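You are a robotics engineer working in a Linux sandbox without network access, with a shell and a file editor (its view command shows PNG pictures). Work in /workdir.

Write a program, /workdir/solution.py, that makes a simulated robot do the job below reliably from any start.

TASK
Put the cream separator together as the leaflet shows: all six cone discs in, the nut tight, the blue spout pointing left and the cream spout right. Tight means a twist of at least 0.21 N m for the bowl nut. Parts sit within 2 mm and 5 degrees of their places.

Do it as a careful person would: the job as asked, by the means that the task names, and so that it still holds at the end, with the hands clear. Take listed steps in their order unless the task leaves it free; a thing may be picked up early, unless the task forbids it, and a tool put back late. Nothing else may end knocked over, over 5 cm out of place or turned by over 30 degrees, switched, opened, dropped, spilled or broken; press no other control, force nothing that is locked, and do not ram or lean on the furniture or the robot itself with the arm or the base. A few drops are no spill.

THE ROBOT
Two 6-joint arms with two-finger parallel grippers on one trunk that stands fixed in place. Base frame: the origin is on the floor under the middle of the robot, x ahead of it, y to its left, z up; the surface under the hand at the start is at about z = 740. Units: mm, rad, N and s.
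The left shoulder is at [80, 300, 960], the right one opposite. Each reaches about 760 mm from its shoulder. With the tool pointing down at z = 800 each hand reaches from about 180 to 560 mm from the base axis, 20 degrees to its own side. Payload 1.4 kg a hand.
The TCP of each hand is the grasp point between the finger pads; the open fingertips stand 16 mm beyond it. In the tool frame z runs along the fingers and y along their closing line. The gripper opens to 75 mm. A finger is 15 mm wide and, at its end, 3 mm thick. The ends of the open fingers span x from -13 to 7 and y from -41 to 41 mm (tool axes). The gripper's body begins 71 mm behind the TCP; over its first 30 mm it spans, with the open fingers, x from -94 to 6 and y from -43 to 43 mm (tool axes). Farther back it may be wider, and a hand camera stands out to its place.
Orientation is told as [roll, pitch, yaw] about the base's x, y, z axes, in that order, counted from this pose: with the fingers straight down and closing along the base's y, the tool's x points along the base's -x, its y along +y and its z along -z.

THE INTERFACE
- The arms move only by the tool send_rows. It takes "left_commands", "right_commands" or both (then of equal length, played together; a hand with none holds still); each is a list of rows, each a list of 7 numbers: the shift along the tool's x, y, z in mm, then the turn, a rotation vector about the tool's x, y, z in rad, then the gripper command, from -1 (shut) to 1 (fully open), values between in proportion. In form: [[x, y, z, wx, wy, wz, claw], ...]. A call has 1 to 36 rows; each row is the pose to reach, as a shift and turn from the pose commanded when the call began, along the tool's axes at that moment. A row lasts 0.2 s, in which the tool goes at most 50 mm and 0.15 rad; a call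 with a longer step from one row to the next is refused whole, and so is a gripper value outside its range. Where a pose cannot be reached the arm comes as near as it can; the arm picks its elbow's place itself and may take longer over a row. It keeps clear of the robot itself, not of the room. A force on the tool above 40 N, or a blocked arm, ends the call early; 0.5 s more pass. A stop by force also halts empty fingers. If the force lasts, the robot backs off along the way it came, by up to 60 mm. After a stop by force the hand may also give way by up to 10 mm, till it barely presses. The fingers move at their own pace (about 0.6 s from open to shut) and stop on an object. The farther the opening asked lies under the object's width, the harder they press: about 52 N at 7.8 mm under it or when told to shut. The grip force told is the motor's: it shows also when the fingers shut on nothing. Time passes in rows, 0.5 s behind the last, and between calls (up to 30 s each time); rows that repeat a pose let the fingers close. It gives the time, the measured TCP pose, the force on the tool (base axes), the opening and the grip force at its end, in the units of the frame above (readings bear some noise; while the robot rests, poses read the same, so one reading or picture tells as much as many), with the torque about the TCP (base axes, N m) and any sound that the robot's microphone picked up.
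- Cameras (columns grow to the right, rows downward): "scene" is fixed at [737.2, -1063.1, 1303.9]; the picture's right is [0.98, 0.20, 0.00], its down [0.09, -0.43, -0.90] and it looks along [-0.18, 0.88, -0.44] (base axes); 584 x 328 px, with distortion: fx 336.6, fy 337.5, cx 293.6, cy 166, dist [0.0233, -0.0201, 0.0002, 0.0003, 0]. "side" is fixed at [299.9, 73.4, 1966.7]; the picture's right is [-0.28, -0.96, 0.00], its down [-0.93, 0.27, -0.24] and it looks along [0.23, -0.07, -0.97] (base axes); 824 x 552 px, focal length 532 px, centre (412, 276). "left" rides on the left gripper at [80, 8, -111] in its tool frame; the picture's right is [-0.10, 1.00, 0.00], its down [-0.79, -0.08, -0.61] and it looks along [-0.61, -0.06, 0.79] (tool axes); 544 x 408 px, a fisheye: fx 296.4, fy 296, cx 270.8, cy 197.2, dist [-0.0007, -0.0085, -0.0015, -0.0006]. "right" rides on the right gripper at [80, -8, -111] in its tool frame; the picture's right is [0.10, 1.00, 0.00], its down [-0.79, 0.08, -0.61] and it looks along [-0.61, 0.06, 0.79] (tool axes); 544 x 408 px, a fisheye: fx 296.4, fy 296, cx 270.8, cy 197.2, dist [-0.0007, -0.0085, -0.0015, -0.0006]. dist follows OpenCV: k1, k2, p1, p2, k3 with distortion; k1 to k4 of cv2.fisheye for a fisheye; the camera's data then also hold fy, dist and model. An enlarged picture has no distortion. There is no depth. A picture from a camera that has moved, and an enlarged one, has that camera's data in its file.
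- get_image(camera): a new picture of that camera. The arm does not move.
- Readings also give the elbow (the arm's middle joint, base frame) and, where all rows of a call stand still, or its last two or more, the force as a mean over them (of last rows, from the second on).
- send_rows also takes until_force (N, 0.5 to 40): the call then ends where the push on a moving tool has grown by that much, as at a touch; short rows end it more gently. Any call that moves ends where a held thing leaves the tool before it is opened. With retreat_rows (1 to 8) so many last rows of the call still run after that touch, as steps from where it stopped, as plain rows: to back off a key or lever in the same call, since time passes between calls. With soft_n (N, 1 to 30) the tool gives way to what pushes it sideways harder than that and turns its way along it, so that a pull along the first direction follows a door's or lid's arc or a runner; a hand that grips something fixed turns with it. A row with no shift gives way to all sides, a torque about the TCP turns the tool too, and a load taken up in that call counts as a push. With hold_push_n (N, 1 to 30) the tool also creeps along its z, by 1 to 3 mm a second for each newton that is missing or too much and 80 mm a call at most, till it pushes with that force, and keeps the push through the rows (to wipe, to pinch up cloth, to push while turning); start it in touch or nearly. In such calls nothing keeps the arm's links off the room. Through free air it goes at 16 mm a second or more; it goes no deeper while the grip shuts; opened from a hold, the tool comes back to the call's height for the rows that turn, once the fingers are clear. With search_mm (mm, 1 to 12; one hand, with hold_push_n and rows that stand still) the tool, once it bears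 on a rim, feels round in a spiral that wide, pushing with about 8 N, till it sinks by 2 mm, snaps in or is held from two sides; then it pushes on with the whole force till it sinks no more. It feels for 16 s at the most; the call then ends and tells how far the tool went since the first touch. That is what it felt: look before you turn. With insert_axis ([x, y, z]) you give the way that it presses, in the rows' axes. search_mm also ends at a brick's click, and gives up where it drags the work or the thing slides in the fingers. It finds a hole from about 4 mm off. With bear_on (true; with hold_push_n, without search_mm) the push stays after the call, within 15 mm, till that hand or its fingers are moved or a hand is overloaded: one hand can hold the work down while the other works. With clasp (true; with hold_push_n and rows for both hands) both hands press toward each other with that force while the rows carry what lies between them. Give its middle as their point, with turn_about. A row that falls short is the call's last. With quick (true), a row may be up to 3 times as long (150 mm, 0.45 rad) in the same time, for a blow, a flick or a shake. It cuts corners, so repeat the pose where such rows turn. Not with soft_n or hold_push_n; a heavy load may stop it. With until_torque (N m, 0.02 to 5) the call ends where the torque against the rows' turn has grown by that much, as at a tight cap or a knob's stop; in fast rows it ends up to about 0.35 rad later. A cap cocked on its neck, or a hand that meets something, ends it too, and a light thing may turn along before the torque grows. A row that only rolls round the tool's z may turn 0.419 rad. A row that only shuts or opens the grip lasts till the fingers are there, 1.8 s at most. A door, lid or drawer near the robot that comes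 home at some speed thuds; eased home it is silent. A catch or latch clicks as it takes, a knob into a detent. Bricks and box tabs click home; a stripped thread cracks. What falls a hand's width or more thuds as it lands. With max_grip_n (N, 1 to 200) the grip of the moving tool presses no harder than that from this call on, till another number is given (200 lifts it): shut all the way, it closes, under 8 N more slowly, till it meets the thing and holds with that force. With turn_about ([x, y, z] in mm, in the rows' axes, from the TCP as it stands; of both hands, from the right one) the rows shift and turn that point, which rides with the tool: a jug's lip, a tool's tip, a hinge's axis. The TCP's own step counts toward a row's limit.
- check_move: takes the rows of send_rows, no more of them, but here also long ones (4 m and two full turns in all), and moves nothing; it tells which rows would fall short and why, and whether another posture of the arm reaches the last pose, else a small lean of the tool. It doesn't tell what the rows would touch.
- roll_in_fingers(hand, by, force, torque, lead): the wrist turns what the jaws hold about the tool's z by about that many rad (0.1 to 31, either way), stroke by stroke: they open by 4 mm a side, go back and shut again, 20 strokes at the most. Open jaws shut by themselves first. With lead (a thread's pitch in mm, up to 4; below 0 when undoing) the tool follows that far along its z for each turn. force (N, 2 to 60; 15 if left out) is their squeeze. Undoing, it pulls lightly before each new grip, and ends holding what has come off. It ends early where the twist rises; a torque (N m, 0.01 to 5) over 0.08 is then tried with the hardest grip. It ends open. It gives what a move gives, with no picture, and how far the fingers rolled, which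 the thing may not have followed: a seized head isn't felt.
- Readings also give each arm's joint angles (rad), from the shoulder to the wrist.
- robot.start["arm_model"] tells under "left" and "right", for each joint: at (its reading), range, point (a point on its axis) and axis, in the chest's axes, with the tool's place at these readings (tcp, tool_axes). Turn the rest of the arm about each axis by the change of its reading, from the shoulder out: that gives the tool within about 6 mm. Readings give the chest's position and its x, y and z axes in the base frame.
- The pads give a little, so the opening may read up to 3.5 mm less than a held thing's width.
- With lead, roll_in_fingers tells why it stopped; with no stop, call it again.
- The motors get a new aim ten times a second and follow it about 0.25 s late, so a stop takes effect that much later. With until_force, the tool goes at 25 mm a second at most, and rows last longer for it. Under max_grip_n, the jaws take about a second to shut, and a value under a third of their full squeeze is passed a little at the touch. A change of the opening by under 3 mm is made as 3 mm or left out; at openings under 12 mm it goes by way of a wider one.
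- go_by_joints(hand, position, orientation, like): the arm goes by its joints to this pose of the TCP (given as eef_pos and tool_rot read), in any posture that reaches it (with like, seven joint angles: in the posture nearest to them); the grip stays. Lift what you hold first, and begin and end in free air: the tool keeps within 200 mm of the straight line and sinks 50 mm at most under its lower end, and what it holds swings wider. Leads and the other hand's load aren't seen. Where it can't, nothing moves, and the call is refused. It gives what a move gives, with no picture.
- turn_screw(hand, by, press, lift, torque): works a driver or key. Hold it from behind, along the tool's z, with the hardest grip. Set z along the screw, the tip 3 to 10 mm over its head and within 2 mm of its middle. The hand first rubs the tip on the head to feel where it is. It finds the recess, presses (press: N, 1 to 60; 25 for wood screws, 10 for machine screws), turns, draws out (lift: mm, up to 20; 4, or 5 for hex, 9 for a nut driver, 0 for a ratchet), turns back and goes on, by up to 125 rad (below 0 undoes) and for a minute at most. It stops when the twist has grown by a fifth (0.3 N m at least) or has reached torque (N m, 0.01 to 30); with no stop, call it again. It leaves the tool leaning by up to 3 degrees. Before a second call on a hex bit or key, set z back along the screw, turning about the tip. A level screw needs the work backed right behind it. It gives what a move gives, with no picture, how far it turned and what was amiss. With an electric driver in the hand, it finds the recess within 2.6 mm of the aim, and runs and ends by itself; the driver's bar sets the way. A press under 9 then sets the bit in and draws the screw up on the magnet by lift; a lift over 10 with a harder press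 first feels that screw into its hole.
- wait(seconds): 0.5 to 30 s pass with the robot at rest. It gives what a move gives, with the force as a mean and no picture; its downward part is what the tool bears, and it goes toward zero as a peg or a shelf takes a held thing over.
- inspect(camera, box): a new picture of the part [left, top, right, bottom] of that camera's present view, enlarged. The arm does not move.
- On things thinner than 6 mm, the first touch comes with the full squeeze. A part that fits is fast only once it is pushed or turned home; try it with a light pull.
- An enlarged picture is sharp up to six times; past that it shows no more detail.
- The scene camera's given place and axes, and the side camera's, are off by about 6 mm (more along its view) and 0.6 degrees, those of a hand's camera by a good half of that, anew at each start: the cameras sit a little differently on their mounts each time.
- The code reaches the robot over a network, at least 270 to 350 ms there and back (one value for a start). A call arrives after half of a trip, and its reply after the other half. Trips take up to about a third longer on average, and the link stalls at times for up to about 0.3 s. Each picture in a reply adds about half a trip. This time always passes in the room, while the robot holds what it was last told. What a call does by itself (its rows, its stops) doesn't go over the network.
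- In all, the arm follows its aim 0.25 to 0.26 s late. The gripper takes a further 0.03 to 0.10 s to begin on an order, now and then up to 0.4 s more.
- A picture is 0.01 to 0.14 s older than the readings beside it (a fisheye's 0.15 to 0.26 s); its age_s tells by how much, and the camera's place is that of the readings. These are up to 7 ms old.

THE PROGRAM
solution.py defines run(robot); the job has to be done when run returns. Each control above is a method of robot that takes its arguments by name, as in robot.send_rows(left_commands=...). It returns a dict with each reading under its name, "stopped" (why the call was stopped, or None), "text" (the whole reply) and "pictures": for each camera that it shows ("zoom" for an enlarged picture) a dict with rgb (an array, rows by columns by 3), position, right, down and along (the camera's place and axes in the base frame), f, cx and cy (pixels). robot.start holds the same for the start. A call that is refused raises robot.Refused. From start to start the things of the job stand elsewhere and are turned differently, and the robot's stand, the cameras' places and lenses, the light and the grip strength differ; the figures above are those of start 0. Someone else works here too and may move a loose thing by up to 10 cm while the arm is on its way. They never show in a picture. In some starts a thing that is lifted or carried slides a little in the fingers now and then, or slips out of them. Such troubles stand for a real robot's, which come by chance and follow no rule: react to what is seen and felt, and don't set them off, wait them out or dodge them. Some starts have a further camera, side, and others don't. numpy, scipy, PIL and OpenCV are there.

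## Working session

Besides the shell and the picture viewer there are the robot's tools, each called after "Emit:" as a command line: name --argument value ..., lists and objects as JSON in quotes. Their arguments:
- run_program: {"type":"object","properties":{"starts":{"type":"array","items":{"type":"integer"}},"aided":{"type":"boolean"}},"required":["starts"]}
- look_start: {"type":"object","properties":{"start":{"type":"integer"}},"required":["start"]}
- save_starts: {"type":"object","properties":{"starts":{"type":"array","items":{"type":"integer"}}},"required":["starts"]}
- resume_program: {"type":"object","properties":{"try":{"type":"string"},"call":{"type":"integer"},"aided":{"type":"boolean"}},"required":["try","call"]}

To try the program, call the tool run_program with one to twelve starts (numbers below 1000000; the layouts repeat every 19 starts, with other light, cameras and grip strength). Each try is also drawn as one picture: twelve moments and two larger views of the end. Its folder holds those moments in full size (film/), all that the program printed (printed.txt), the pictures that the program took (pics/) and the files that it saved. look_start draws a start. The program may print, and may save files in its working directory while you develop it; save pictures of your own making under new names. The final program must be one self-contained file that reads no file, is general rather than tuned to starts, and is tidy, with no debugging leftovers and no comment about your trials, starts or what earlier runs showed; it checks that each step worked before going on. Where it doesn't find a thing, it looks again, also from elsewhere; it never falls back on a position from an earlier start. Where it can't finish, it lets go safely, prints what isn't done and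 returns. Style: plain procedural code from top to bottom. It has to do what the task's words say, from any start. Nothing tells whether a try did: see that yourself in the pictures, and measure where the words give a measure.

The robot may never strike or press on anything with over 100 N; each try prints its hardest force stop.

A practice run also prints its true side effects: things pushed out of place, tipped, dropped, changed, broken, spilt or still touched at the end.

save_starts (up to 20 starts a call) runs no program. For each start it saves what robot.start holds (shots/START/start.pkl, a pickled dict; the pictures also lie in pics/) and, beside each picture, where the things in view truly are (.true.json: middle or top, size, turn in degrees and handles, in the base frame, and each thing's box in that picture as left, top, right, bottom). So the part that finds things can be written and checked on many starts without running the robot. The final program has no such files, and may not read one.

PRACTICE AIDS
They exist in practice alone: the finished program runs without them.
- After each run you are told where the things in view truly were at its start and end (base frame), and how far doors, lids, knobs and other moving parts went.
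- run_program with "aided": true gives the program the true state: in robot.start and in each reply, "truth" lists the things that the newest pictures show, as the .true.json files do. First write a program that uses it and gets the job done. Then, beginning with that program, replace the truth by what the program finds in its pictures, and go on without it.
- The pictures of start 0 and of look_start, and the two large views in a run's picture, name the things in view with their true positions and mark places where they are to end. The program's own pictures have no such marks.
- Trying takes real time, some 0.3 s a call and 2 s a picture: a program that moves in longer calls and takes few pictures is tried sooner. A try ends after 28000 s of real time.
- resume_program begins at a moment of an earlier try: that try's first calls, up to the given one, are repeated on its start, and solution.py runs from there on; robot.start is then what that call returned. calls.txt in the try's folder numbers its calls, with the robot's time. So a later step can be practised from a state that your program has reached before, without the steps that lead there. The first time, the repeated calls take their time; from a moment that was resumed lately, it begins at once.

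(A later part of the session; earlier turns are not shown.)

```bash
cd /workdir && sed -n 931,1380p solution.py
```

```text
            if size > 250 and 350 < place[0] < 900 and abs(place[1]) < 500:
                patches.append((size, *place[:2]))
    places = np.array(sorted(patches, reverse=True)).reshape(-1, 3)[:, 1:]
    for place in [np.median(places[:5], 0), *places[:4]] if len(places) else []:
        believe('base', None, pose([*place, TABLE]), spread_of(30, 0.5, 0.2))
        if borne_out(pictures, 'base'):
            return True
    return False


def heights_of(name):
    return (PEG_REST, TABLE, BOARD_TOP) if name in ON_BOARD else (TABLE, BOARD_TOP)


def find_parts(pictures, names, least):
    """Looks all over the bench for these parts, which are of one kind."""
    kind, names = kind_of(names[0]), list(names)
    for height in heights_of(names[0]):
        scores = scan(pictures, kind, pose([0, 0, height]), apart(kind, GRID))
        for _ in range(len(names) + 5):
            best = np.unravel_index(np.argmax(scores), scores.shape)
            if scores[best] < 0.08:
                break
            scores[np.linalg.norm(GRID - GRID[best], axis=2) < 0.5 * RADIUS[kind] + 10] = 0
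            name, T = names[0], pose([*GRID[best], height])
            believe(name, None, T, spread_of(4, 0.5, 0.3))
            if not has_its_colour(pictures, name):
                del world.parts[name]
                continue
            if name in POINTING:
                world.tube_seen.discard(name)
                turn_spout(name, sum(tube_votes(picture, name) for picture in pictures))
            if borne_out(pictures, name, least):
                names.pop(0)
                if not names:
                    return


def find_missing(pictures):
    """Looks for all parts whose place isn't known, first for those that show most clearly."""
    for least in (0.66, 0.56):
        for kind in dict.fromkeys(map(kind_of, BY_SIZE)):
            names = [name for name in BY_SIZE if kind_of(name) == kind and name not in world.parts]
            if names:
                find_parts(pictures, names, least)


def lying(kind, lean, yaw, height):
    """The pose of a part that leans by that much toward the yaw and has its lowest point at the height."""
    r, z, _ = SECTION[kind].T
    return pose([0, 0, height + np.max(r * np.sin(lean) - z * np.cos(lean))], spin(2, yaw) @ spin(1, lean))


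def has_fallen(T):
    return lean_of(T) > 15 * DEG


def find_fallen(pictures, name):
    """Looks near where a part left the fingers for the pose, upright or not, in which it shows best."""
    kind, kept, trials = kind_of(name), (world.mean.copy(), world.cov.copy()), []
    rests = np.array([pose([0, 0, height]) for height in heights_of(name)]
                     + [lying(kind, lean * DEG, yaw, height) for lean in FALLEN[kind] for height in (TABLE, BOARD_TOP)
                        for yaw in (TURNS[::2] if lean < 180 else [0])])
    wanted = apart(kind, GRID) & (np.linalg.norm(GRID - world.left_at[name], axis=2) < 200)
    scores = np.array([scan(pictures, kind, rest, wanted) for rest in rests])

    def suppose(T):
        world.mean, world.cov = kept[0].copy(), kept[1].copy()
        believe(name, None, T, spread_of(4, 2, 5, 7) if has_fallen(T) else spread_of(4, 0.5, 0.3))

    for _ in range(10):
        k, i, j = np.unravel_index(np.argmax(scores), scores.shape)
        T, alike = shifted(rests[k], [*GRID[i, j], 0]), rests[:, :3, 2] @ rests[k, :3, 2] > np.cos(25 * DEG)
        scores[alike] *= np.linalg.norm(GRID - GRID[i, j], axis=2) > 20
        suppose(T)
        trials.append((np.sum(np.power(fits_in(pictures, name), 4)) if has_its_colour(pictures, name) else 0, T))
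    suppose(max(trials, key=lambda trial: trial[0])[1])
    borne_out(pictures, name, 0.66)


# ---------------------------------------------------------------- moving

STIFFNESS = np.array([80, 80, 80, 10, 10, 10]) * 1000.0
WEIGHT = {'ring': 0, 'disc': 0.15, 'necked disc': 0.3, 'hood': 1.8, 'nut': 0.3, 'milk spout': 1.3, 'cream spout': 1.1,
          'chamber': 1.2, 'float': 0.2, 'can': 2.0}


def held_by(hand):
    return next((name for name, part in world.parts.items() if part.on == hand), None)


def anchor(hand):
    """Tells the arm to be where it is, so that its aim is known exactly, as it isn't at the start or after a stop."""
    arm = world.arms[hand]
    arm.aim, arm.moved = arm.read, True
    angles = Rotation.from_matrix(arm.aim[:3, :3] @ DOWN).as_euler('xyz')
    try:
        note(world.robot.go_by_joints(hand=hand, position=arm.aim[:3, 3].tolist(), orientation=angles.tolist(),
                                      like=[float(angle) for angle in arm.posture]))
        arm.adrift = False
    except world.robot.Refused:
        arm.adrift = True


def send(hand, aims, opening=None, **options):
    """Sends the poses to aim at in one call, and keeps track of the last one; False if the call ends short of it."""
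    arm = world.arms[hand]
    if opening is not None:
        arm.grip = float(np.clip(opening / 37.5 - 1, -1, 1))
    steps = [inverse(arm.aim) @ T for T in aims]
    rows = [[*map(float, T[:3, 3]), *map(float, turn_vector(T[:3, :3])), arm.grip] for T in steps]
    reply = note(world.robot.send_rows(**{hand + '_commands': rows}, **options))
    arm.aim, arm.moved = aims[-1], True
    astray = np.linalg.norm(difference(arm.read, arm.aim) * [1, 1, 1, 150, 150, 150]) > 8
    if reply['stopped'] or astray and 'out of reach' in reply['text']:
        anchor(hand)
        return False
    return True


def between(start, end, step, swing=0.11):
    change = difference(end, start)
    count = int(np.ceil(max(np.linalg.norm(change[:3]) / step, np.linalg.norm(change[3:]) / swing, 1e-6)))
    return [nudged(start, change * k / count) for k in range(1, count + 1)]


def strain(joints, point, force):
    """How far ahead of the joints their aims must lie for a point of the tool to exert this force."""
    here = carry_points(forward(joints), point)
    levers = np.array([carry_points(forward(joints + 1e-4 * e), point) - here for e in np.eye(6)]) / 1e-4
    return levers @ force / STIFFNESS


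def adapt(arm, error, ways, travelled):
    """Learns each joint's sag and friction from where it came to rest; the sag changes as the arm travels."""
    arm.doubt[:, 0, 0] += (0.03 * DEG) ** 2 + (0.25 * DEG) ** 2 * min(1, travelled)
    arm.doubt[:, 1, 1] += (0.015 * DEG) ** 2 * (0.1 + min(1, travelled))
    slope = np.c_[np.abs(ways), ways]
    shared = np.einsum('jab,jb->ja', arm.doubt, slope)
    gain = shared / ((shared * slope).sum(1, keepdims=True) + (0.18 * DEG) ** 2)
    arm.doubt -= gain[:, :, None] * shared[:, None]
    arm.lead = np.clip(arm.lead + gain * error[:, None], [-1.5 * DEG, 0.03 * DEG], [1.5 * DEG, 0.7 * DEG])


def follow(hand, path, forces=None, opening=None, free=False, **options):
    """Takes the tool through true poses, one to a row, leading each joint by its sag, its friction and its load."""
    arm, name, aims = world.arms[hand], held_by(hand), []
    point = carry_points(local_pose(name), [0, 0, HEIGHT[world.parts[name].kind] / 2]) if name else np.zeros(3)
    lift = np.array([0, 0, WEIGHT[world.parts[name].kind] if name else 0])
    (sag, friction), start, reached, ways = arm.lead.T, arm.joints, arm.joints, np.zeros(6)
    for k, T in enumerate(path):
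        joints = joints_for(hand, T)[0]
        led = joints + friction * np.clip((joints - reached) / (0.06 * DEG), -1, 1)
        step = np.clip(reached, led - friction, led + friction) - reached
        reached, ways = reached + step, np.where(np.abs(step) > 1e-6, np.sign(step), ways)
        led += sag + strain(joints, point, lift if forces is None else lift + forces[k])
        aims += between(aims[-1] if aims else arm.aim, shifted(forward(led), shoulder(hand)), 48, 0.145)
    for first in range(0, len(aims), 32):
        piece = aims[first:first + 32]
        if not send(hand, piece + piece[-1:] * (3 if first + 32 >= len(aims) else 0), opening, **options):
            return False
    if free and reach_margin(hand, path[-1]) > -1 and np.abs(reached - arm.joints).max() < 2 * DEG:
        adapt(arm, reached - arm.joints, ways, np.linalg.norm(reached - start))
    return True


def eased(start, end, step):
    """The poses from start to end, one to a row, with a gentle start and a gentle stop."""
    change = difference(end, start)
    length = max(np.linalg.norm(change[:3]) / step, np.linalg.norm(change[3:]) / 0.13)
    t = np.linspace(0, 1, int(1.9 * length) + 5)[1:]
    return [nudged(start, change * share) for share in t ** 3 * (10 - 15 * t + 6 * t * t)]


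def move(hand, *stops, step=44, free=True, **options):
    """Takes the tool through true poses along straight lines."""
    path = [tool_pose(hand)]
    for stop in stops:
        path += eased(path[-1], stop, step)
    return follow(hand, path[1:], free=free, **options)


def settle(hand, T, within=1.2, tries=3, free=True):
    """Corrects the tool's pose till it, or the part that it holds, is that near to where it should be, sideways."""
    point = local_pose(held_by(hand)) if held_by(hand) else np.eye(4)
    for _ in range(tries):
        error = difference(T @ point, tool_pose(hand) @ point)
        if np.linalg.norm(error[:2]) < within and abs(error[2]) < 1.9 and np.linalg.norm(error[3:]) < 0.9 * DEG:
            break
        move(hand, T, step=10, free=free)


def dip(hand, T):
    """Comes down on a pose from a little above it, the same way each time."""
    top = raised(T, 9)
    follow(hand, eased(tool_pose(hand), top, 10) + [top] * 2 + eased(top, T, 6))


def sink(hand, depth):
    """Goes on down after a dip with the joints led as they are, which keeps the line best."""
    arm, T = world.arms[hand], tool_pose(hand)
    here, there = (forward(joints_for(hand, raised(T, height))[0]) for height in (0, -depth))
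    aims = eased(arm.aim, nudged(arm.aim, difference(there, here)), 6)
    send(hand, aims + aims[-1:] * 3)


def ease_off(hand):
    """Aims the arm at where it is, so that it presses on nothing."""
    follow(hand, [tool_pose(hand)])


def set_grip(hand, opening, force=200):
    arm = world.arms[hand]
    send(hand, [arm.aim] * (6 if force < 200 else 3), opening, max_grip_n=force)
    return arm.opening


# ---------------------------------------------------------------- room to move
# The hand and what it holds are covered with balls (x, y, z, radius); all else is turned shapes.

FAR, CELL = 80.0, 0.5


def distance_map(section):
    """The distance to a turned shape, by height and radius."""
    outside = np.ones((int((190 + 2 * FAR) / CELL), int((90 + FAR) / CELL)), np.uint8)
    cv2.fillPoly(outside, [np.round((section[:, :2] + [0, FAR]) / CELL).astype(np.int32)], 0)
    return cv2.distanceTransform(outside, cv2.DIST_L2, cv2.DIST_MASK_PRECISE) * CELL


DISTANCE = {shape: distance_map(section) for shape, section in SECTION.items()}


def hand_balls(hand, opening):
    """The balls round the fingertips, and those round the rest of the hand."""
    z = np.array([14, 7, 0, -7, -14, -23, -33, -44, -56])
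    half = np.interp(-z, -FINGER_OUTER[:, 2], FINGER_OUTER[:, 1]) / 2
    front = np.interp(-z, [-15, 3, 24, 62], [-4.6, -19.5, -32.2, -58]) + 0.7 * half
    back = 6.7 - 0.7 * half
    fingers = np.vstack([np.c_[x, sign * (opening / 2 + half), z, half]
                         for x in (front, (front + back) / 2, back) for sign in (1, -1)])
    body = [(x, y, depth, 6) for x in (0, -30, -60, -88) for y in (-37, -18, 0, 18, 37) for depth in (-72, -95)]
    camera = [(x, y * SIDE[hand], depth, 0) for x in (80, 100) for y in (-3, 8, 19) for depth in (-106, -128)]
    wrist = [(60, 0, -125, 14), (30, 0, -130, 14), (-44, 0, -125, 32), (-44, 0, -160, 34), (-95, 0, -180, 42),
             (-44, 0, -200, 42), (-44, 0, -240, 42)]
    return fingers[fingers[:, 2] > -15], np.vstack([fingers[fingers[:, 2] <= -15], body, camera, wrist])


def part_balls(kind, T):
    rings = [carry_points(place, circle(r, z, int(r / 2.5) + 1)) for shape, place in solids(kind, T)
             for r, z, _ in np.vstack([SECTION[shape], (SECTION[shape][1:] + SECTION[shape][:-1]) / 2])]
    points = np.vstack(rings)
    points = points[np.unique(np.round(points / 12), axis=0, return_index=True)[1]]
    return np.c_[points, np.full(len(points), 2)]


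def note_fixtures():
    """Takes from the first look where the pegs and the crank stand, and how far the bench is known to extend."""
    base = part_pose('base')[:3, 3]
    world.fixtures = [('crank', pose(base + [57, 0, 0])), ('handle', pose(base + [0, 0, 18], spin(1, np.pi / 2)))]
    pegs = {name: np.r_[part_pose(name)[:2, 3], TABLE] for name in ON_BOARD
            if name in world.parts and part_pose(name)[2, 3] > BOARD_TOP + 6}
    for name, place in pegs.items():
        world.fixtures += [('board', pose(place)), ('peg', pose(place))]
        if name == 'ring' and len(pegs) > 1:
            way = sorted((other - place for other in pegs.values()), key=np.linalg.norm)[1]
            for angle in np.arctan2(way[1], way[0]) + np.arange(4) * np.pi / 2:
                world.fixtures.append(('bar', pose(place + [0, 0, 16], spin(2, angle) @ spin(1, np.pi / 2))))
    feet = [carry_points(part_pose(name), circle(RADIUS[part.kind], 0, 12)) for name, part in world.parts.items()]
    world.bench = cv2.convexHull(np.vstack(feet)[:, :2].astype(np.float32))


def obstacles(name=None, ahead=False):
    """All that stands about but the named part; ahead: as things will stand when that part's turn comes."""
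    places = {other: part_pose(other) for other, part in world.parts.items() if part.on not in SIDE and other != name}
    if ahead:
        places.update({other: seated(other) for other in ORDER[:ORDER.index(name)]})
    return world.fixtures + [solid for other, T in places.items() for solid in solids(kind_of(other), T)]


def gap(poses, balls, things, walls=True):
    """For each pose, how near the balls come to the things, and to the bench, the leaflet and the robot's body."""
    points = carry_points(poses, balls[:, :3]).astype(np.float32)
    least = np.full(points.shape[:-1], FAR, np.float32)
    if not points.size:
        return least.min(-1)
    if walls:
        base = part_pose('base')[:3, 3]
        leaflet = np.maximum(base[0] + 195 - points[..., 0], base[1] + 80 - points[..., 1])
        body = np.maximum(points[..., 0] - 110, points[..., 2] - 1010)
        least = np.min([least, points[..., 2] - TABLE, leaflet, body], 0)
    low, high = points.reshape(-1, 3).min(0), points.reshape(-1, 3).max(0)
    for shape, T in things:
        middle = carry_points(T, [0, 0, HEIGHT[shape] / 2])
        if np.linalg.norm(middle - np.clip(middle, low, high)) < np.hypot(RADIUS[shape], HEIGHT[shape] / 2) + 60:
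            x, y, z = np.moveaxis((points - T[:3, 3].astype(np.float32)) @ T[:3, :3].astype(np.float32), -1, 0)
            rows, columns = DISTANCE[shape].shape
            at = np.clip((z + FAR) / CELL, 0, rows - 1), np.minimum(np.sqrt(x * x + y * y) / CELL, columns - 1)
            least = np.minimum(least, DISTANCE[shape][at[0].astype(np.int32), at[1].astype(np.int32)])
    return (least - balls[:, 3]).min(-1)


def reach_margin(hand, tools):
    """How far within the arm's reach and its joints' ranges these poses lie, on a scale like that of the gaps."""
    joints, slack = joints_for(hand, tools)
    return np.minimum((slack - 4) / 2, 60 * (np.minimum(joints - JOINT_LOW, JOINT_HIGH - joints).min(-1) - 0.02))


def drawn_in(hand, T, least=0):
    """T, brought toward the shoulder by that much at least, and as far as the arm's reach demands."""
    way = (shoulder(hand) - T[:3, 3]) * [1, 1, 0]
    tries = shifted(T, np.arange(least, 300, 10)[:, None] * way / np.linalg.norm(way))
    return tries[np.argmax(joints_for(hand, tries)[1] > 6)]


def route(hand, goal, opening):
    """The stops on the way to a pose that best keeps the hand and its load off all things, and within reach."""
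    start, name, things = tool_pose(hand), held_by(hand), obstacles()
    balls = np.vstack(hand_balls(hand, opening))
    if name:
        balls = np.vstack([balls, part_balls(kind_of(name), local_pose(name))])
    ways = [[goal]]
    for height in np.arange(min(start[2, 3], goal[2, 3]) + 30, 1140, 40):
        for pull in (0, 90):
            stops = [drawn_in(hand, raised(T, max(0, height - T[2, 3])), pull) for T in (start, goal)]
            ways.append([T for T, end in zip(stops, (start, goal)) if not np.allclose(T, end)] + [goal])
            joints = joints_for(hand, np.array(stops))[0]
            if np.ptp(joints[:, 5]) > 100 * DEG:
                ways.append([stops[0], shifted(forward(joints.mean(0)), shoulder(hand)), stops[1], goal])
    best, least, tightest, dice = None, np.inf, 0, np.random.default_rng(0)
    for k in range(len(ways) + 300):
        if k >= len(ways) and tightest > 10:
            break
        way = ways[k] if k < len(ways) else varied(start, best, dice)
        poses = np.array([T for a, b in zip([start] + way, way) for T in between(a, b, 12, 0.08)])
        margin = reach_margin(hand, poses)
        cost = 0.8 * len(poses) + 5 * len(way) + 30 * np.sum(np.maximum(0, -margin))
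        if cost < least:
            room = gap(poses, balls, things)
            cost += np.sum(np.maximum(0, 30 - room) ** 2 / 30 + 50 * np.maximum(0, 7 - room))
        if cost < least:
            best, least, tightest = way, cost, min(room.min(), 12 + 4 * margin.min())
    return best


def varied(start, way, dice):
    """A way with one of its stops shifted and turned at random, or with a stop more."""
    way, k = list(way), dice.integers(len(way))
    if k == len(way) - 1 or len(way) < 4 and dice.random() < 0.3:
        before = ([start] + way)[k]
        way.insert(k, nudged(before, difference(way[k], before) * dice.random()))
    way[k] = nudged(way[k], dice.normal(size=6) * [40, 40, 30, 0, 0, 0.2] * dice.choice([0.4, 1]))
    return way


def travel(hand, goal, opening=None):
    if world.arms[hand].adrift:
        anchor(hand)
    heavy = held_by(hand) and WEIGHT[kind_of(held_by(hand))] > 1
    way = route(hand, goal, world.arms[hand].opening if opening is None else opening)
    return move(hand, *way, step=30 if heavy else 44, opening=opening)


# ---------------------------------------------------------------- choosing grips

def way_to_grip(wall, low, top, opening, width, force, tilts, slant=0, lean=0):
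    """wall: the radius at which the fingers pinch a wall (0: they take the part between them); low and top: the
    heights of the fingers' lowest corner and of the gripped face's top; slant: how far the part may lean on its way
    over the spindle; lean: that of the wall."""
    return SimpleNamespace(wall=wall, low=low, top=top, opening=opening, width=width, force=force,
                           tilts=np.array(tilts) * DEG, slant=slant * DEG, lean=lean * DEG)


GRIP = {
    'ring': way_to_grip(33.8, -3, 4, 16, 4.3, 10, (40, 44, 47, 50), slant=16),
    'disc': way_to_grip(0, -6.5, 1, 75, 58.5, 15, (38, 42, 45, 48, 51), slant=10),
    'necked disc': way_to_grip(0, 20, 36, 45, 23.8, 20, (40, 45, 50, 55)),
    'hood': way_to_grip(0, 53, 67, 55, 32.8, 30, (45, 50, 55, 60, 64, 68, 71)),
    'nut': way_to_grip(0, 3.5, 12, 43, 27.4, 20, (40, 43, 46, 49), slant=6),
    'milk spout': way_to_grip(60, 24, 42, 16, 4.5, 200, (45, 50, 55, 58, 61)),
    'cream spout': way_to_grip(60, 24, 42, 16, 4.5, 200, (45, 50, 55, 58)),
    'chamber': way_to_grip(34.5, 42, 56, 16, 4.5, 200, (50, 55, 59, 63, 66)),
    'float': way_to_grip(0, 16, 25, 22, 11.5, 15, (42, 47, 51, 55, 58), slant=6),
    'can': way_to_grip(82.8, 66, 86, 28, 5, 200, (50, 55, 60, 65, 69, 74), lean=7),
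}
FINGER_CORNER = np.array([6.7, 0, 15])
TURNS = np.arange(36) * 10 * DEG


def way_down(hover, gates, seat, arrival=204):
    """Heights of a part's foot above the base's: where it is lined up for the last time, past each place where it may
    catch on the spindle (at the last of them it is let go), when it sits, and on arriving over the spindle."""
    return SimpleNamespace(arrival=arrival, hover=hover, gates=gates, seat=seat)


WAY_DOWN = {
    'ring': way_down(140, [124], 108),
    **{name: way_down(178, [162, 120 + 4 * n], 114 + 4 * n) for n, name in enumerate(DISCS)},
    'necked disc': way_down(178, [162, 144], 137.5),
    'hood': way_down(144, [129, 115], 112),
    'nut': way_down(194, [186], 188),
    'milk spout': way_down(109.5, [], 100),
    'cream spout': way_down(145.5, [], 136.15),
    'chamber': way_down(181.5, [], 172.2),
    'float': way_down(201, [], 198.2, 240),
    'can': way_down(231.5, [], 220.2, 244),
}
ON_SPINDLE = ['ring', 'disc', 'necked disc', 'hood', 'nut']
NUT_DOWN = WAY_DOWN['hood'].seat + HEIGHT['hood']


def on_axis(height, yaw=0.0):
    return part_pose('base') @ pose([0, 0, height], spin(2, yaw))


def seated(name):
    return on_axis(NUT_DOWN if name == 'nut' else WAY_DOWN[name].seat, POINTING.get(name, 0.0))


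def upright(T):
    return pose(T[:3, 3], spin(2, yaw_of(T)))


def grip_pose(kind, tilt, side=0, flat=False):
    """The tool's pose in the frame of a part, which may lie flat on a surface that fingers and camera can't pass."""
    way = GRIP[kind]
    low = max(way.low, 0.3, 6.5 + 93.3 * np.sin(tilt) - 121 * np.cos(tilt)) if flat else way.low
    axes = spin(0, -side * way.lean) @ tool_axes(tilt, 0)
    ahead = max(0, (way.top - low) * np.tan(tilt) - 7) / 3
    return pose([ahead, side * way.wall, low] - axes @ FINGER_CORNER, axes)


def grips_of(kind, flat):
    """All grips on a part: a row for each tilt and side, a column for each turn round it."""
    sides = (1, -1) if GRIP[kind].wall else (0,)
    first = [grip_pose(kind, tilt, side, flat) for tilt in GRIP[kind].tilts for side in sides]
    return pose(axes=spin(2, TURNS)) @ np.array(first)[:, None]


def slanted(kind, T, grips, angle):
    """The tool's poses for grips on a part at T, tilted further by the angle about the part's hole or its foot."""
    tools, pivot = T @ grips, carry_points(T, [0, 0, HEIGHT[kind] if kind in ON_SPINDLE else 0])
    yaw = np.arctan2(tools[..., 1, 2], tools[..., 0, 2])
    return pose(pivot, spin(2, yaw) @ spin(1, -angle) @ spin(2, -yaw)) @ shifted(tools, -pivot)


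def effort(hand, kind, tools, highest, T, things, spare=0):
    """What it costs in risk to hold a part at T with the tool in these poses, and to rise to the highest ones."""
    margin = np.minimum(reach_margin(hand, tools), reach_margin(hand, highest)) + spare
    tips, rest = hand_balls(hand, GRIP[kind].opening)
```

```bash
cd /workdir && sed -n 1381,1820p solution.py
```

```text
    others = [(shape, P) for shape, P in things
              if shape == 'bar' or shape != 'board' and np.linalg.norm(P[:2, 3] - T[:2, 3]) > 15]
    for poses in (tools, raised(tools, 35), raised(tools, 70)):
        near = margin > 0
        room = np.minimum(gap(poses[near], rest, things), gap(poses[near], tips, others, walls=False))
        margin[near] = np.minimum(margin[near], room - (1 if kind == 'float' else 4) + spare)
    return np.where(margin > 0, 6 / np.maximum(margin, 1e-3), np.inf) + 0.5 * joints_for(hand, tools)[0][..., 4] ** 2


def bench_effort(name, T, grips, things):
    """The effort of each hand's grips on a part at T; shallow grips cost more."""
    kind, tools = kind_of(name), T @ grips
    way = GRIP[kind]
    depth = (way.top - (grips @ np.r_[FINGER_CORNER, 1])[..., 2]) / (way.top - max(way.low, 0.3))
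    shallow = np.where(depth > 0.45, 6 * np.maximum(0, 1 - depth), np.inf)
    return np.array([effort(hand, kind, tools, raised(tools, 30), T, things) for hand in SIDE]) + shallow


def base_effort(hand, name, grips, things, spare=0):
    """The effort of setting a part on the base with these grips."""
    kind, down, yaw = kind_of(name), WAY_DOWN[name], POINTING.get(name, 0.0)
    T, above = on_axis([down.seat, *down.gates][-1], yaw), on_axis(down.arrival, yaw)
    costs = []
    for slant in {0.0, GRIP[kind].slant / 2, GRIP[kind].slant}:
        tools, highest = slanted(kind, T, grips, slant), slanted(kind, above, grips, slant + 4 * DEG)
        costs.append(effort(hand, kind, tools, highest, T, things, spare) + 0.1 * slant / DEG)
    return np.min(costs, 0)


def tube_effort(name, grips):
    """Rules out each hand's grips on a spout that come too near its tube."""
    if name not in POINTING:
        return np.zeros((2, *grips.shape[:2]))
    room = [gap(grips, np.vstack(hand_balls(hand, GRIP[name].opening)), [('tube', TUBE)], walls=False) for hand in SIDE]
    return np.where(np.array(room) > 8, 0, np.inf)


def free_spots(name, things):
    """Places on the bench where a part can be set down, and what it costs for each way that it may point there."""
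    kind = kind_of(name)
    balls, found = part_balls(kind, np.eye(4)), []
    for spot in GRID[::4, ::4].reshape(-1, 2):
        if cv2.pointPolygonTest(world.bench, tuple(spot), True) > 0.8 * RADIUS[kind]:
            turns = TURNS if name in POINTING else np.zeros(1)
            room = gap(pose([*spot, TABLE], spin(2, turns)), balls, things, walls=False) - 6
            if room.max() > 0:
                found.append((pose([*spot, TABLE]), np.where(room > 0, 6 / np.maximum(room, 1e-3), np.inf) + 0 * TURNS))
    return found


def plan(name):
    """The next move toward the base: a hand, its grip on the part, and the place on the bench where it is to go first
    (None for the base). Going by way of the bench turns a spout round, passes a part to the other hand, or gets it
    out of a corner before the parts that come earlier shut it in."""
    kind, T, now, then = kind_of(name), upright(part_pose(name)), obstacles(name), obstacles(name, ahead=True)
    grips = grips_of(kind, T[2, 3] < BOARD_TOP + 6 or world.parts[name].on == 'base' and kind in ('ring', 'disc'))
    own = tube_effort(name, grips)
    direct = 2 * np.array([base_effort(hand, name, grips, then) for hand in SIDE])
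    direct = own + (direct if name in POINTING else direct.min(2, keepdims=True))
    costs, targets = bench_effort(name, T, grips, then) + direct, np.full(own.shape, None)
    picking = bench_effort(name, T, grips, now) + own
    awkward = costs.min() > (1e3 if world.parts[name].on == 'base' else 6)
    spots = free_spots(name, now) if awkward and np.isfinite(picking).any() else []
    if spots:
        steps = range(len(TURNS))
        places = [spot @ pose(axes=spin(2, yaw)) for spot, _ in spots for yaw in TURNS]
        placing, taking = [np.stack([np.roll(efforts, -k, -1) + own for k in steps], 1).reshape(-1, *own.shape)
                           for efforts in (np.array([bench_effort(name, spot, grips, things) for spot, _ in spots])
                                           for things in (now, then))]
        holding = direct
        for _ in range(3):
            onward = 3 + (taking + holding).min((1, 2, 3)) + np.ravel([cost for _, cost in spots])
            relay = placing + onward[:, None, None, None]
            holding = np.minimum(direct, relay.min(0))
        targets = np.where(picking + relay.min(0) < costs, relay.argmin(0), None)
        costs = np.minimum(costs, picking + relay.min(0))
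    best = np.unravel_index(np.argmin(costs), own.shape)
    if not np.isfinite(costs[best]):
        return None
    return SimpleNamespace(hand=list(SIDE)[best[0]], grip=grips[best[1:]], cost=costs[best],
                           spot=None if targets[best] is None else places[targets[best]])


def far_holds(kind):
    """Holds for drawing a part nearer: the tool's pose in the part's frame, the opening, and a cost. The fingers
    pinch the part short of its middle, or, shut, hook over the near side of its rim."""
    way, found = GRIP[kind], []
    for tilt in way.tilts[-3:] if kind != 'chamber' else []:
        for side in (1, -1) if way.wall else (0,):
            T = grip_pose(kind, tilt, side, True)
            corner = carry_points(T, FINGER_CORNER)
            depth = min(11, way.top - corner[2])
            for share in (0, 0.15, 0.3, 0.45) if depth > 5 else ():
                ends = -share * (way.wall or way.width / 2) - np.array([0, depth * np.tan(tilt)])
                across = np.sqrt(np.maximum(0, way.wall ** 2 - ends ** 2))
                shift = np.array([ends[0], side * across.mean(), way.top - depth]) - corner
                found.append((shifted(T, shift), min(75, way.opening + np.ptp(across)), 10 * share))
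    if kind in ('chamber', *POINTING):
        tips, rim = hand_balls('left', 0)[0], SECTION[kind][np.abs(SECTION[kind][:, 1] - way.top) < 1, 0][1]
        for tilt in np.arange(40, 76, 5) * DEG:
            for roll in np.array([-105, -80, -55, 0, 55, 80, 105]) * DEG:
                axes = tool_axes(tilt, 0) @ spin(2, roll)
                for inset in (8, 13, 18):
                    places = np.array([[inset - rim, 0, way.top - depth] for depth in range(-8, 12)])
                    tools = pose(places - axes @ [1, 0, 15], axes)
                    free = np.argmax(np.r_[gap(tools, tips, [(kind, np.eye(4))], walls=False), -1] < 0)
                    found.append((tools[free - 1], 0, 10 / max(1, free - 7) + 12 / inset))
    return found


def plan_drawing(name, distance):
    """The hand, hold and opening that best draw a part by that distance toward the robot; None if there are none."""
    kind, T, things = kind_of(name), upright(part_pose(name)), obstacles(name)
    turns, best = pose(axes=spin(2, TURNS)), None
    ways = -distance * (T @ turns)[:, :3, 0]
    room = gap(shifted(np.tile(T, (len(TURNS), 1, 1)), ways), part_balls(kind, np.eye(4)), things, walls=False)
    for hold, opening, cost in far_holds(kind):
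        tools = T @ turns @ hold
        for hand in SIDE:
            tips, rest = hand_balls(hand, opening)
            margin = np.minimum(reach_margin(hand, tools), reach_margin(hand, raised(tools, 25)))
            for poses in (tools, raised(tools, 30), shifted(tools, ways)):
                near = margin > 0
                clear = np.minimum(gap(poses[near], rest, things + solids(kind, T)), gap(poses[near], tips, things))
                margin[near] = np.minimum(margin[near], clear - 4)
            costs = np.where(margin > 0, cost + 6 / np.maximum(margin, 1e-3) + np.maximum(0, 5 - room), np.inf)
            if costs.min() < (best.cost if best else np.inf):
                best = SimpleNamespace(hand=hand, grip=turns[costs.argmin()] @ hold, opening=opening,
                                       way=ways[costs.argmin()], cost=costs.min())
    return best


def thrust_effort(hand, kind, tools, things):
    """What it costs in risk to bring the open fingers to these poses along their own length, with nothing in the
    camera's line of sight, and to rise from there."""
    sight = np.c_[np.outer([0.3, 0.5, 0.7], CAMERA_ON_HAND), np.zeros(3)]
    balls, margin = np.vstack([*hand_balls(hand, GRIP[kind].opening), sight]), reach_margin(hand, tools)
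    for poses in (tools, tools @ pose([0, 0, -20]), tools @ pose([0, 0, -40]), raised(tools, 40)):
        near = margin > 0
        margin[near] = np.min([margin[near], reach_margin(hand, poses[near]), gap(poses[near], balls, things) - 1], 0)
    return np.where(margin > 0, 6 / np.maximum(margin, 1e-3), np.inf)


def ways_to_land(name, things):
    """Poses in which a fallen part may be let go, and their risks: so near upright that it tips onto its foot, or else
    lying as it does, but turned toward the robot for a better grip."""
    kind, found = kind_of(name), []
    leans = [*np.linspace(0, 0.8 * np.arctan2(RADIUS[kind], 0.45 * HEIGHT[kind]), 4), lean_of(part_pose(name))]
    spots = sorted(free_spots(name, things), key=lambda s: 5 * s[1].min() + np.linalg.norm(s[0][:2, 3] - [450, 0]) / 99)
    for (spot, crowding), lean, yaw, fall in product(spots[:12:2], leans, TURNS[::3], (2, 16, 32, 50)):
        risk = 3 * lean + fall / 10 if lean <= leans[-2] else 40 + 20 * np.cos(yaw) + fall
        found.append((spot @ lying(kind, lean, yaw, fall), 3 * crowding.min() + risk))
    return np.reshape([T for T, _ in found], (-1, 1, 4, 4)), np.reshape([risk for _, risk in found], (-1, 1))


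def plan_righting(name):
    """The hand and grip that best take a fallen part, and the tool's pose in which to let it go; None if none do."""
    kind, things, best = kind_of(name), obstacles(name), None
    way, (ends, risks) = GRIP[kind], ways_to_land(name, things)
    for hand, tilt in product(SIDE, TURNS) if len(ends) else ():
        axes = spin(2, TURNS) @ tool_axes(tilt, 0)
        grips = pose([0, 0, (max(way.low, 0) + way.top) / 2] - axes @ [-2, 0, 5], axes)
        if gap(grips[:1], np.vstack(hand_balls(hand, way.width + 4)), [(kind, np.eye(4))], walls=False) < -2:
            continue
        picking = thrust_effort(hand, kind, part_pose(name) @ grips, things)
        if picking.min() < (best.cost if best else np.inf):
            tools = ends @ grips[::2]
            costs = picking.min() + thrust_effort(hand, kind, tools, things) + risks
            if costs.min() < (best.cost if best else np.inf):
                best = SimpleNamespace(hand=hand, grip=grips[picking.argmin()], cost=costs.min(),
                                       end=tools.reshape(-1, 4, 4)[costs.argmin()])
    return best


def cup_tool(grips, yaw, way, height=0):
    """The tool's poses that have the milk spout over the hood, ready to catch its neck when drawn along the way."""
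    place = part_pose('hood')[:3, 3] + 25 * way + [0, 0, 45 + height]
    return slanted('milk spout', pose(place, spin(2, yaw)), grips, 12 * DEG)


def plan_cupping():
    """The hand, grip and turn with which the milk spout best goes over the hood to draw it nearer; None if none do."""
    cup, best = 'milk spout', None
    grips, balls, things = grips_of(cup, True), part_balls(cup, np.eye(4)), obstacles(cup)
    picking = bench_effort(cup, upright(part_pose(cup)), grips, things) + tube_effort(cup, grips)
    others = [(shape, T) for shape, T in things if shape != 'hood']
    for hand, costs in zip(SIDE, picking):
        home = (shoulder(hand) - part_pose('hood')[:3, 3]) * [1, 1, 0]
        for veer, yaw in product(np.array([-35, 0, 35]) * DEG, TURNS):
            way = spin(2, veer) @ home / np.linalg.norm(home)
            tools = cup_tool(grips, yaw, way)
            total = costs + effort(hand, cup, tools, raised(tools, 30), part_pose('hood'), things) + abs(veer)
            near = np.isfinite(total)
            for drawn_by in (0, 55):
                cups = shifted(tools[near] @ np.linalg.inv(grips[near]), drawn_by * way)
                total[near] += 3 / np.maximum(gap(cups, balls, others, walls=False) - 2, 1e-3)
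            if total.min() < (best.cost if best else 50):
                grip = grips.reshape(-1, 4, 4)[total.argmin()]
                best = SimpleNamespace(hand=hand, grip=grip, yaw=yaw, way=way, cost=total.min())
    return best


# ---------------------------------------------------------------- handling the parts

SEEN, CLEARLY_SEEN, THREAD = 0.42, 0.55, 2.0
OTHER = {'left': 'right', 'right': 'left'}


def shows(picture, name):
    """Whether a part shows near its believed place. If it fits poorly, one that is held is sought more widely, and so
    is the base, in case the camera is farther off than thought. The float isn't sought while held in the chamber."""
    held, need = world.parts[name].on in SIDE, CLEARLY_SEEN if name == 'base' else SEEN
    if held and name == 'float' and foot_of(name) < 228 and near_axis(name):
        return True
    before = world.mean.copy(), world.cov.copy()
    fit = observe(picture, name, need)
    if (held or name == 'base') and fit < 0.66:
        after, (world.mean, world.cov), better = (world.mean, world.cov), before, max(need, fit + 0.1)
        if held:
            slacken(name, 3, 6)
        else:
            widen(picture['stance'][picture['hand']][1], np.diag(spread_of(3, 3, 0.5, 0.5)))
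        if observe(picture, name, better) >= better:
            return True
        world.mean, world.cov = after
    return fit >= need


def look(hand, *names, wide=False):
    """Takes one picture, and tells for each of the parts whether it shows near its believed place."""
    picture = take_picture(hand, None if wide else zoom_box(hand, names))
    return [shows(picture, name) for name in names]


def parking(hand):
    """Out of the other hand's way, with the separator in the camera's view."""
    place = np.array([370, 400 * SIDE[hand], 1060])
    way = (part_pose('base')[:3, 3] if 'base' in world.parts else [620, 0, 0]) - place
    return pose(place, tool_axes(60 * DEG, np.arctan2(way[1], way[0]) + 30 * DEG * SIDE[hand]))


def park(hand):
    if np.linalg.norm(difference(parking(hand), tool_pose(hand)) * [1, 1, 1, 300, 300, 300]) > 50:
        travel(hand, parking(hand), 75)


def holds(hand, name):
    width = GRIP[kind_of(name)].width
    return max(width - 4, 0.4 * width) < world.arms[hand].opening < width + 4


def foot_of(name):
    return part_pose(name)[2, 3] - part_pose('base')[2, 3]


def near_axis(name):
    return np.linalg.norm((part_pose(name) - part_pose('base'))[:2, 3]) < 30


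def below(name):
    """The last part on the base that shows beneath this one."""
    earlier = [other for other in ORDER[1:ORDER.index(name)] if other not in ('nut', 'float')]
    return [other for other in earlier if other in world.parts and world.parts[other].on == 'base'][-1:]


def look_from_both(hand, name):
    """Both hands look at a part over the base; tells whether either saw it together with what it goes on."""
    beneath = below(name)
    near = look(hand, name, *(['base'] if ORDER.index(name) < ORDER.index('cream spout') else []), *beneath)
    far = look(OTHER[hand], 'base', *beneath, name)
    return near[0] and any(near[1:]) or far[-1] and any(far[:-1])


def let_go(hand, name):
    """Opens, and rises till the fingers are clear of the part."""
    way = GRIP[kind_of(name)]
    believe(name, None, part_pose(name), spread_of(2, 4, 2, 2))
    world.left_at[name] = part_pose(name)[:2, 3]
    set_grip(hand, way.opening)
    move(hand, drawn_in(hand, raised(tool_pose(hand), way.top - way.low + 25)), step=15)


def lose(hand, name):
    print(f'The {kind_of(name)} has left the fingers.')
    world.left_at[name] = part_pose(name)[:2, 3]
    del world.parts[name]
    set_grip(hand, GRIP[kind_of(name)].opening)


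def reach_for(hand, name, grip, opening):
    """Brings the fingers to a grip on a part, by sight; False if the part isn't there or is beyond reach."""
    def tool(height):
        return raised(upright(part_pose(name)) @ grip, height)

    park(OTHER[hand])
    travel(hand, drawn_in(hand, tool(75)), opening)
    loosen(name, spread_of(3, 2, 0.5, 2))
    if not look(hand, name, wide=True)[0]:
        del world.parts[name]
        return False
    if reach_margin(hand, tool(0)) < -1:
        return False
    above = GRIP[kind_of(name)].top - carry_points(grip, FINGER_CORNER)[2] + 10
    move(hand, tool(above), step=25)
    look(hand, name)
    settle(hand, tool(above), 2, 2)
    flat = 0 < carry_points(grip, FINGER_CORNER)[2] < 2
    move(hand, tool(2 * flat), step=10, free=opening > 0 and not flat)
    settle(hand, tool(2 * flat), tries=3 if opening else 0, free=not flat)
    if flat:
        follow(hand, [tool(0)] * 5, np.linspace(0, 1, 5)[:, None] * [0, 0, -2])
    return True


def look_after(hand, name, T):
    """Looks for a part that was slid to about T."""
    believe(name, None, T, spread_of(14, 0.5, 0.3, 12))
    travel(hand, view_of(hand, T[:3, 3] + [0, 0, 50]), 75)
    if not look(hand, name, wide=True)[0]:
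        del world.parts[name]


def draw_near(name):
    """Slides a part that is too far for a proper grip toward the robot; False if there is no way to."""
    step = plan_drawing(name, 45)
    if step is None:
        return name == 'hood' and 'milk spout' in world.parts and cup_near()
    hand, way = step.hand, GRIP[kind_of(name)]
    if reach_for(hand, name, step.grip, step.opening):
        if step.opening:
            set_grip(hand, 0, way.force)
        start, T = tool_pose(hand), upright(part_pose(name))
        path = [start] * 5 + eased(start, shifted(start, step.way), 6)
        press = np.array([0, 0, 0.6 * WEIGHT[kind_of(name)] if step.opening else -1.5])
        follow(hand, path, np.minimum(1, np.arange(len(path)) / 4)[:, None] * press)
        ease_off(hand)
        set_grip(hand, step.opening)
        move(hand, drawn_in(hand, raised(tool_pose(hand), 30)), step=12)
        look_after(hand, name, shifted(T, 0.8 * step.way))
    return True


def cup_near():
    """Draws the hood, where no finger reaches it, nearer with the milk spout held over its neck, and puts that back."""
    step, cup = plan_cupping(), 'milk spout'
    if step is None:
        return False
    hand, home = step.hand, upright(part_pose(cup))

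    def tool(height):
        return cup_tool(inverse(local_pose(cup)), step.yaw, step.way, height)

    if take(hand, cup, step.grip) and carry(hand, cup, drawn_in(hand, tool(50))):
        move(hand, tool(38), step=12)
        loosen('hood', spread_of(3, 0, 0))
        if all(look(hand, 'hood', cup)):
            move(hand, tool(0), step=8, free=False)
            settle(hand, tool(0), 2, 2, free=False)
            move(hand, shifted(tool(0), 55 * step.way), step=6, free=False)
            move(hand, shifted(tool(45), 48 * step.way), step=8, free=False)
            believe('hood', None, shifted(upright(part_pose('hood')), 48 * step.way), spread_of(14, 0.5, 0.3))
        set_down(hand, cup, home)
        look_after(hand, 'hood', upright(part_pose('hood')))
    return True


def take(hand, name, grip):
    """Picks a part up, and finds how it sits in the fingers."""
    way, on_base = GRIP[kind_of(name)], world.parts[name].on == 'base'
    if not reach_for(hand, name, grip, way.opening):
        return False
    set_grip(hand, 0, way.force)
    if not holds(hand, name):
        let_go(hand, name)
        return False
    rise = max(10, WAY_DOWN[name].arrival - foot_of(name)) if on_base else 40
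    believe(name, hand, inverse(tool_pose(hand)) @ part_pose(name), spread_of(1, 1, 1.5, 1))
    move(hand, drawn_in(hand, raised(tool_pose(hand), rise)), step=12)
    if not holds(hand, name):
        lose(hand, name)
        return False
    slacken(name, 1.2, 3)
    look(hand, name)
    return True


def carry(hand, name, goal):
    """Takes the held part to a pose of the tool; False if it slips out on the way."""
    for _ in range(3):
        arrived = travel(hand, goal)
        if not holds(hand, name):
            lose(hand, name)
            return False
        if arrived:
            break
    return True


def set_down(hand, name, spot):
    """Sets the held part on the bench, pointing as the spot does if the hand can turn so far."""
    kind, grip = kind_of(name), inverse(local_pose(name))
    spot = raised(spot, max(0, 1 - carry_points(grip, FINGER_CORNER)[2]))
    if name not in POINTING:
        tools = spot @ pose(axes=spin(2, TURNS)) @ grip
        costs = effort(hand, kind, tools, raised(tools, 30), spot, obstacles())
        spot = spot @ pose(axes=spin(2, TURNS[costs.argmin()]))
    if carry(hand, name, drawn_in(hand, raised(spot @ grip, 35))):
        move(hand, raised(spot @ grip, -1), step=10, free=False)
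        let_go(hand, name)
        T = upright(part_pose(name))
        believe(name, None, raised(T, TABLE - T[2, 3]), spread_of(4, 0.5, 0.3, 2))


def put_aside(hand, name):
    """Sets the held part down on the free place nearest to the middle of the bench."""
    spots = free_spots(name, obstacles())
    if spots:
        spot, costs = min(spots, key=lambda s: s[1].min() + np.linalg.norm(s[0][:2, 3] - [450, 0]) / 50)
        set_down(hand, name, spot @ pose(axes=spin(2, TURNS[costs.argmin()])))


def set_upright(name):
    """Takes a fallen part, turns it as near upright as the hand can and lets it go, so that it has to be sought anew;
    False if no hand can get at it."""
    step, way = plan_righting(name), GRIP[kind_of(name)]
    if step is None:
        return False
    hand = step.hand

    def tool(back):
        return part_pose(name) @ step.grip @ pose([0, 0, -back])

    park(OTHER[hand])
    travel(hand, tool(40), way.opening)
    loosen(name, spread_of(3, 3, 3, 3))
    if look(hand, name, wide=True)[0]:
        for back in (25, 0):
            look(hand, name)
            move(hand, tool(back), step=10)
            settle(hand, tool(back))
```

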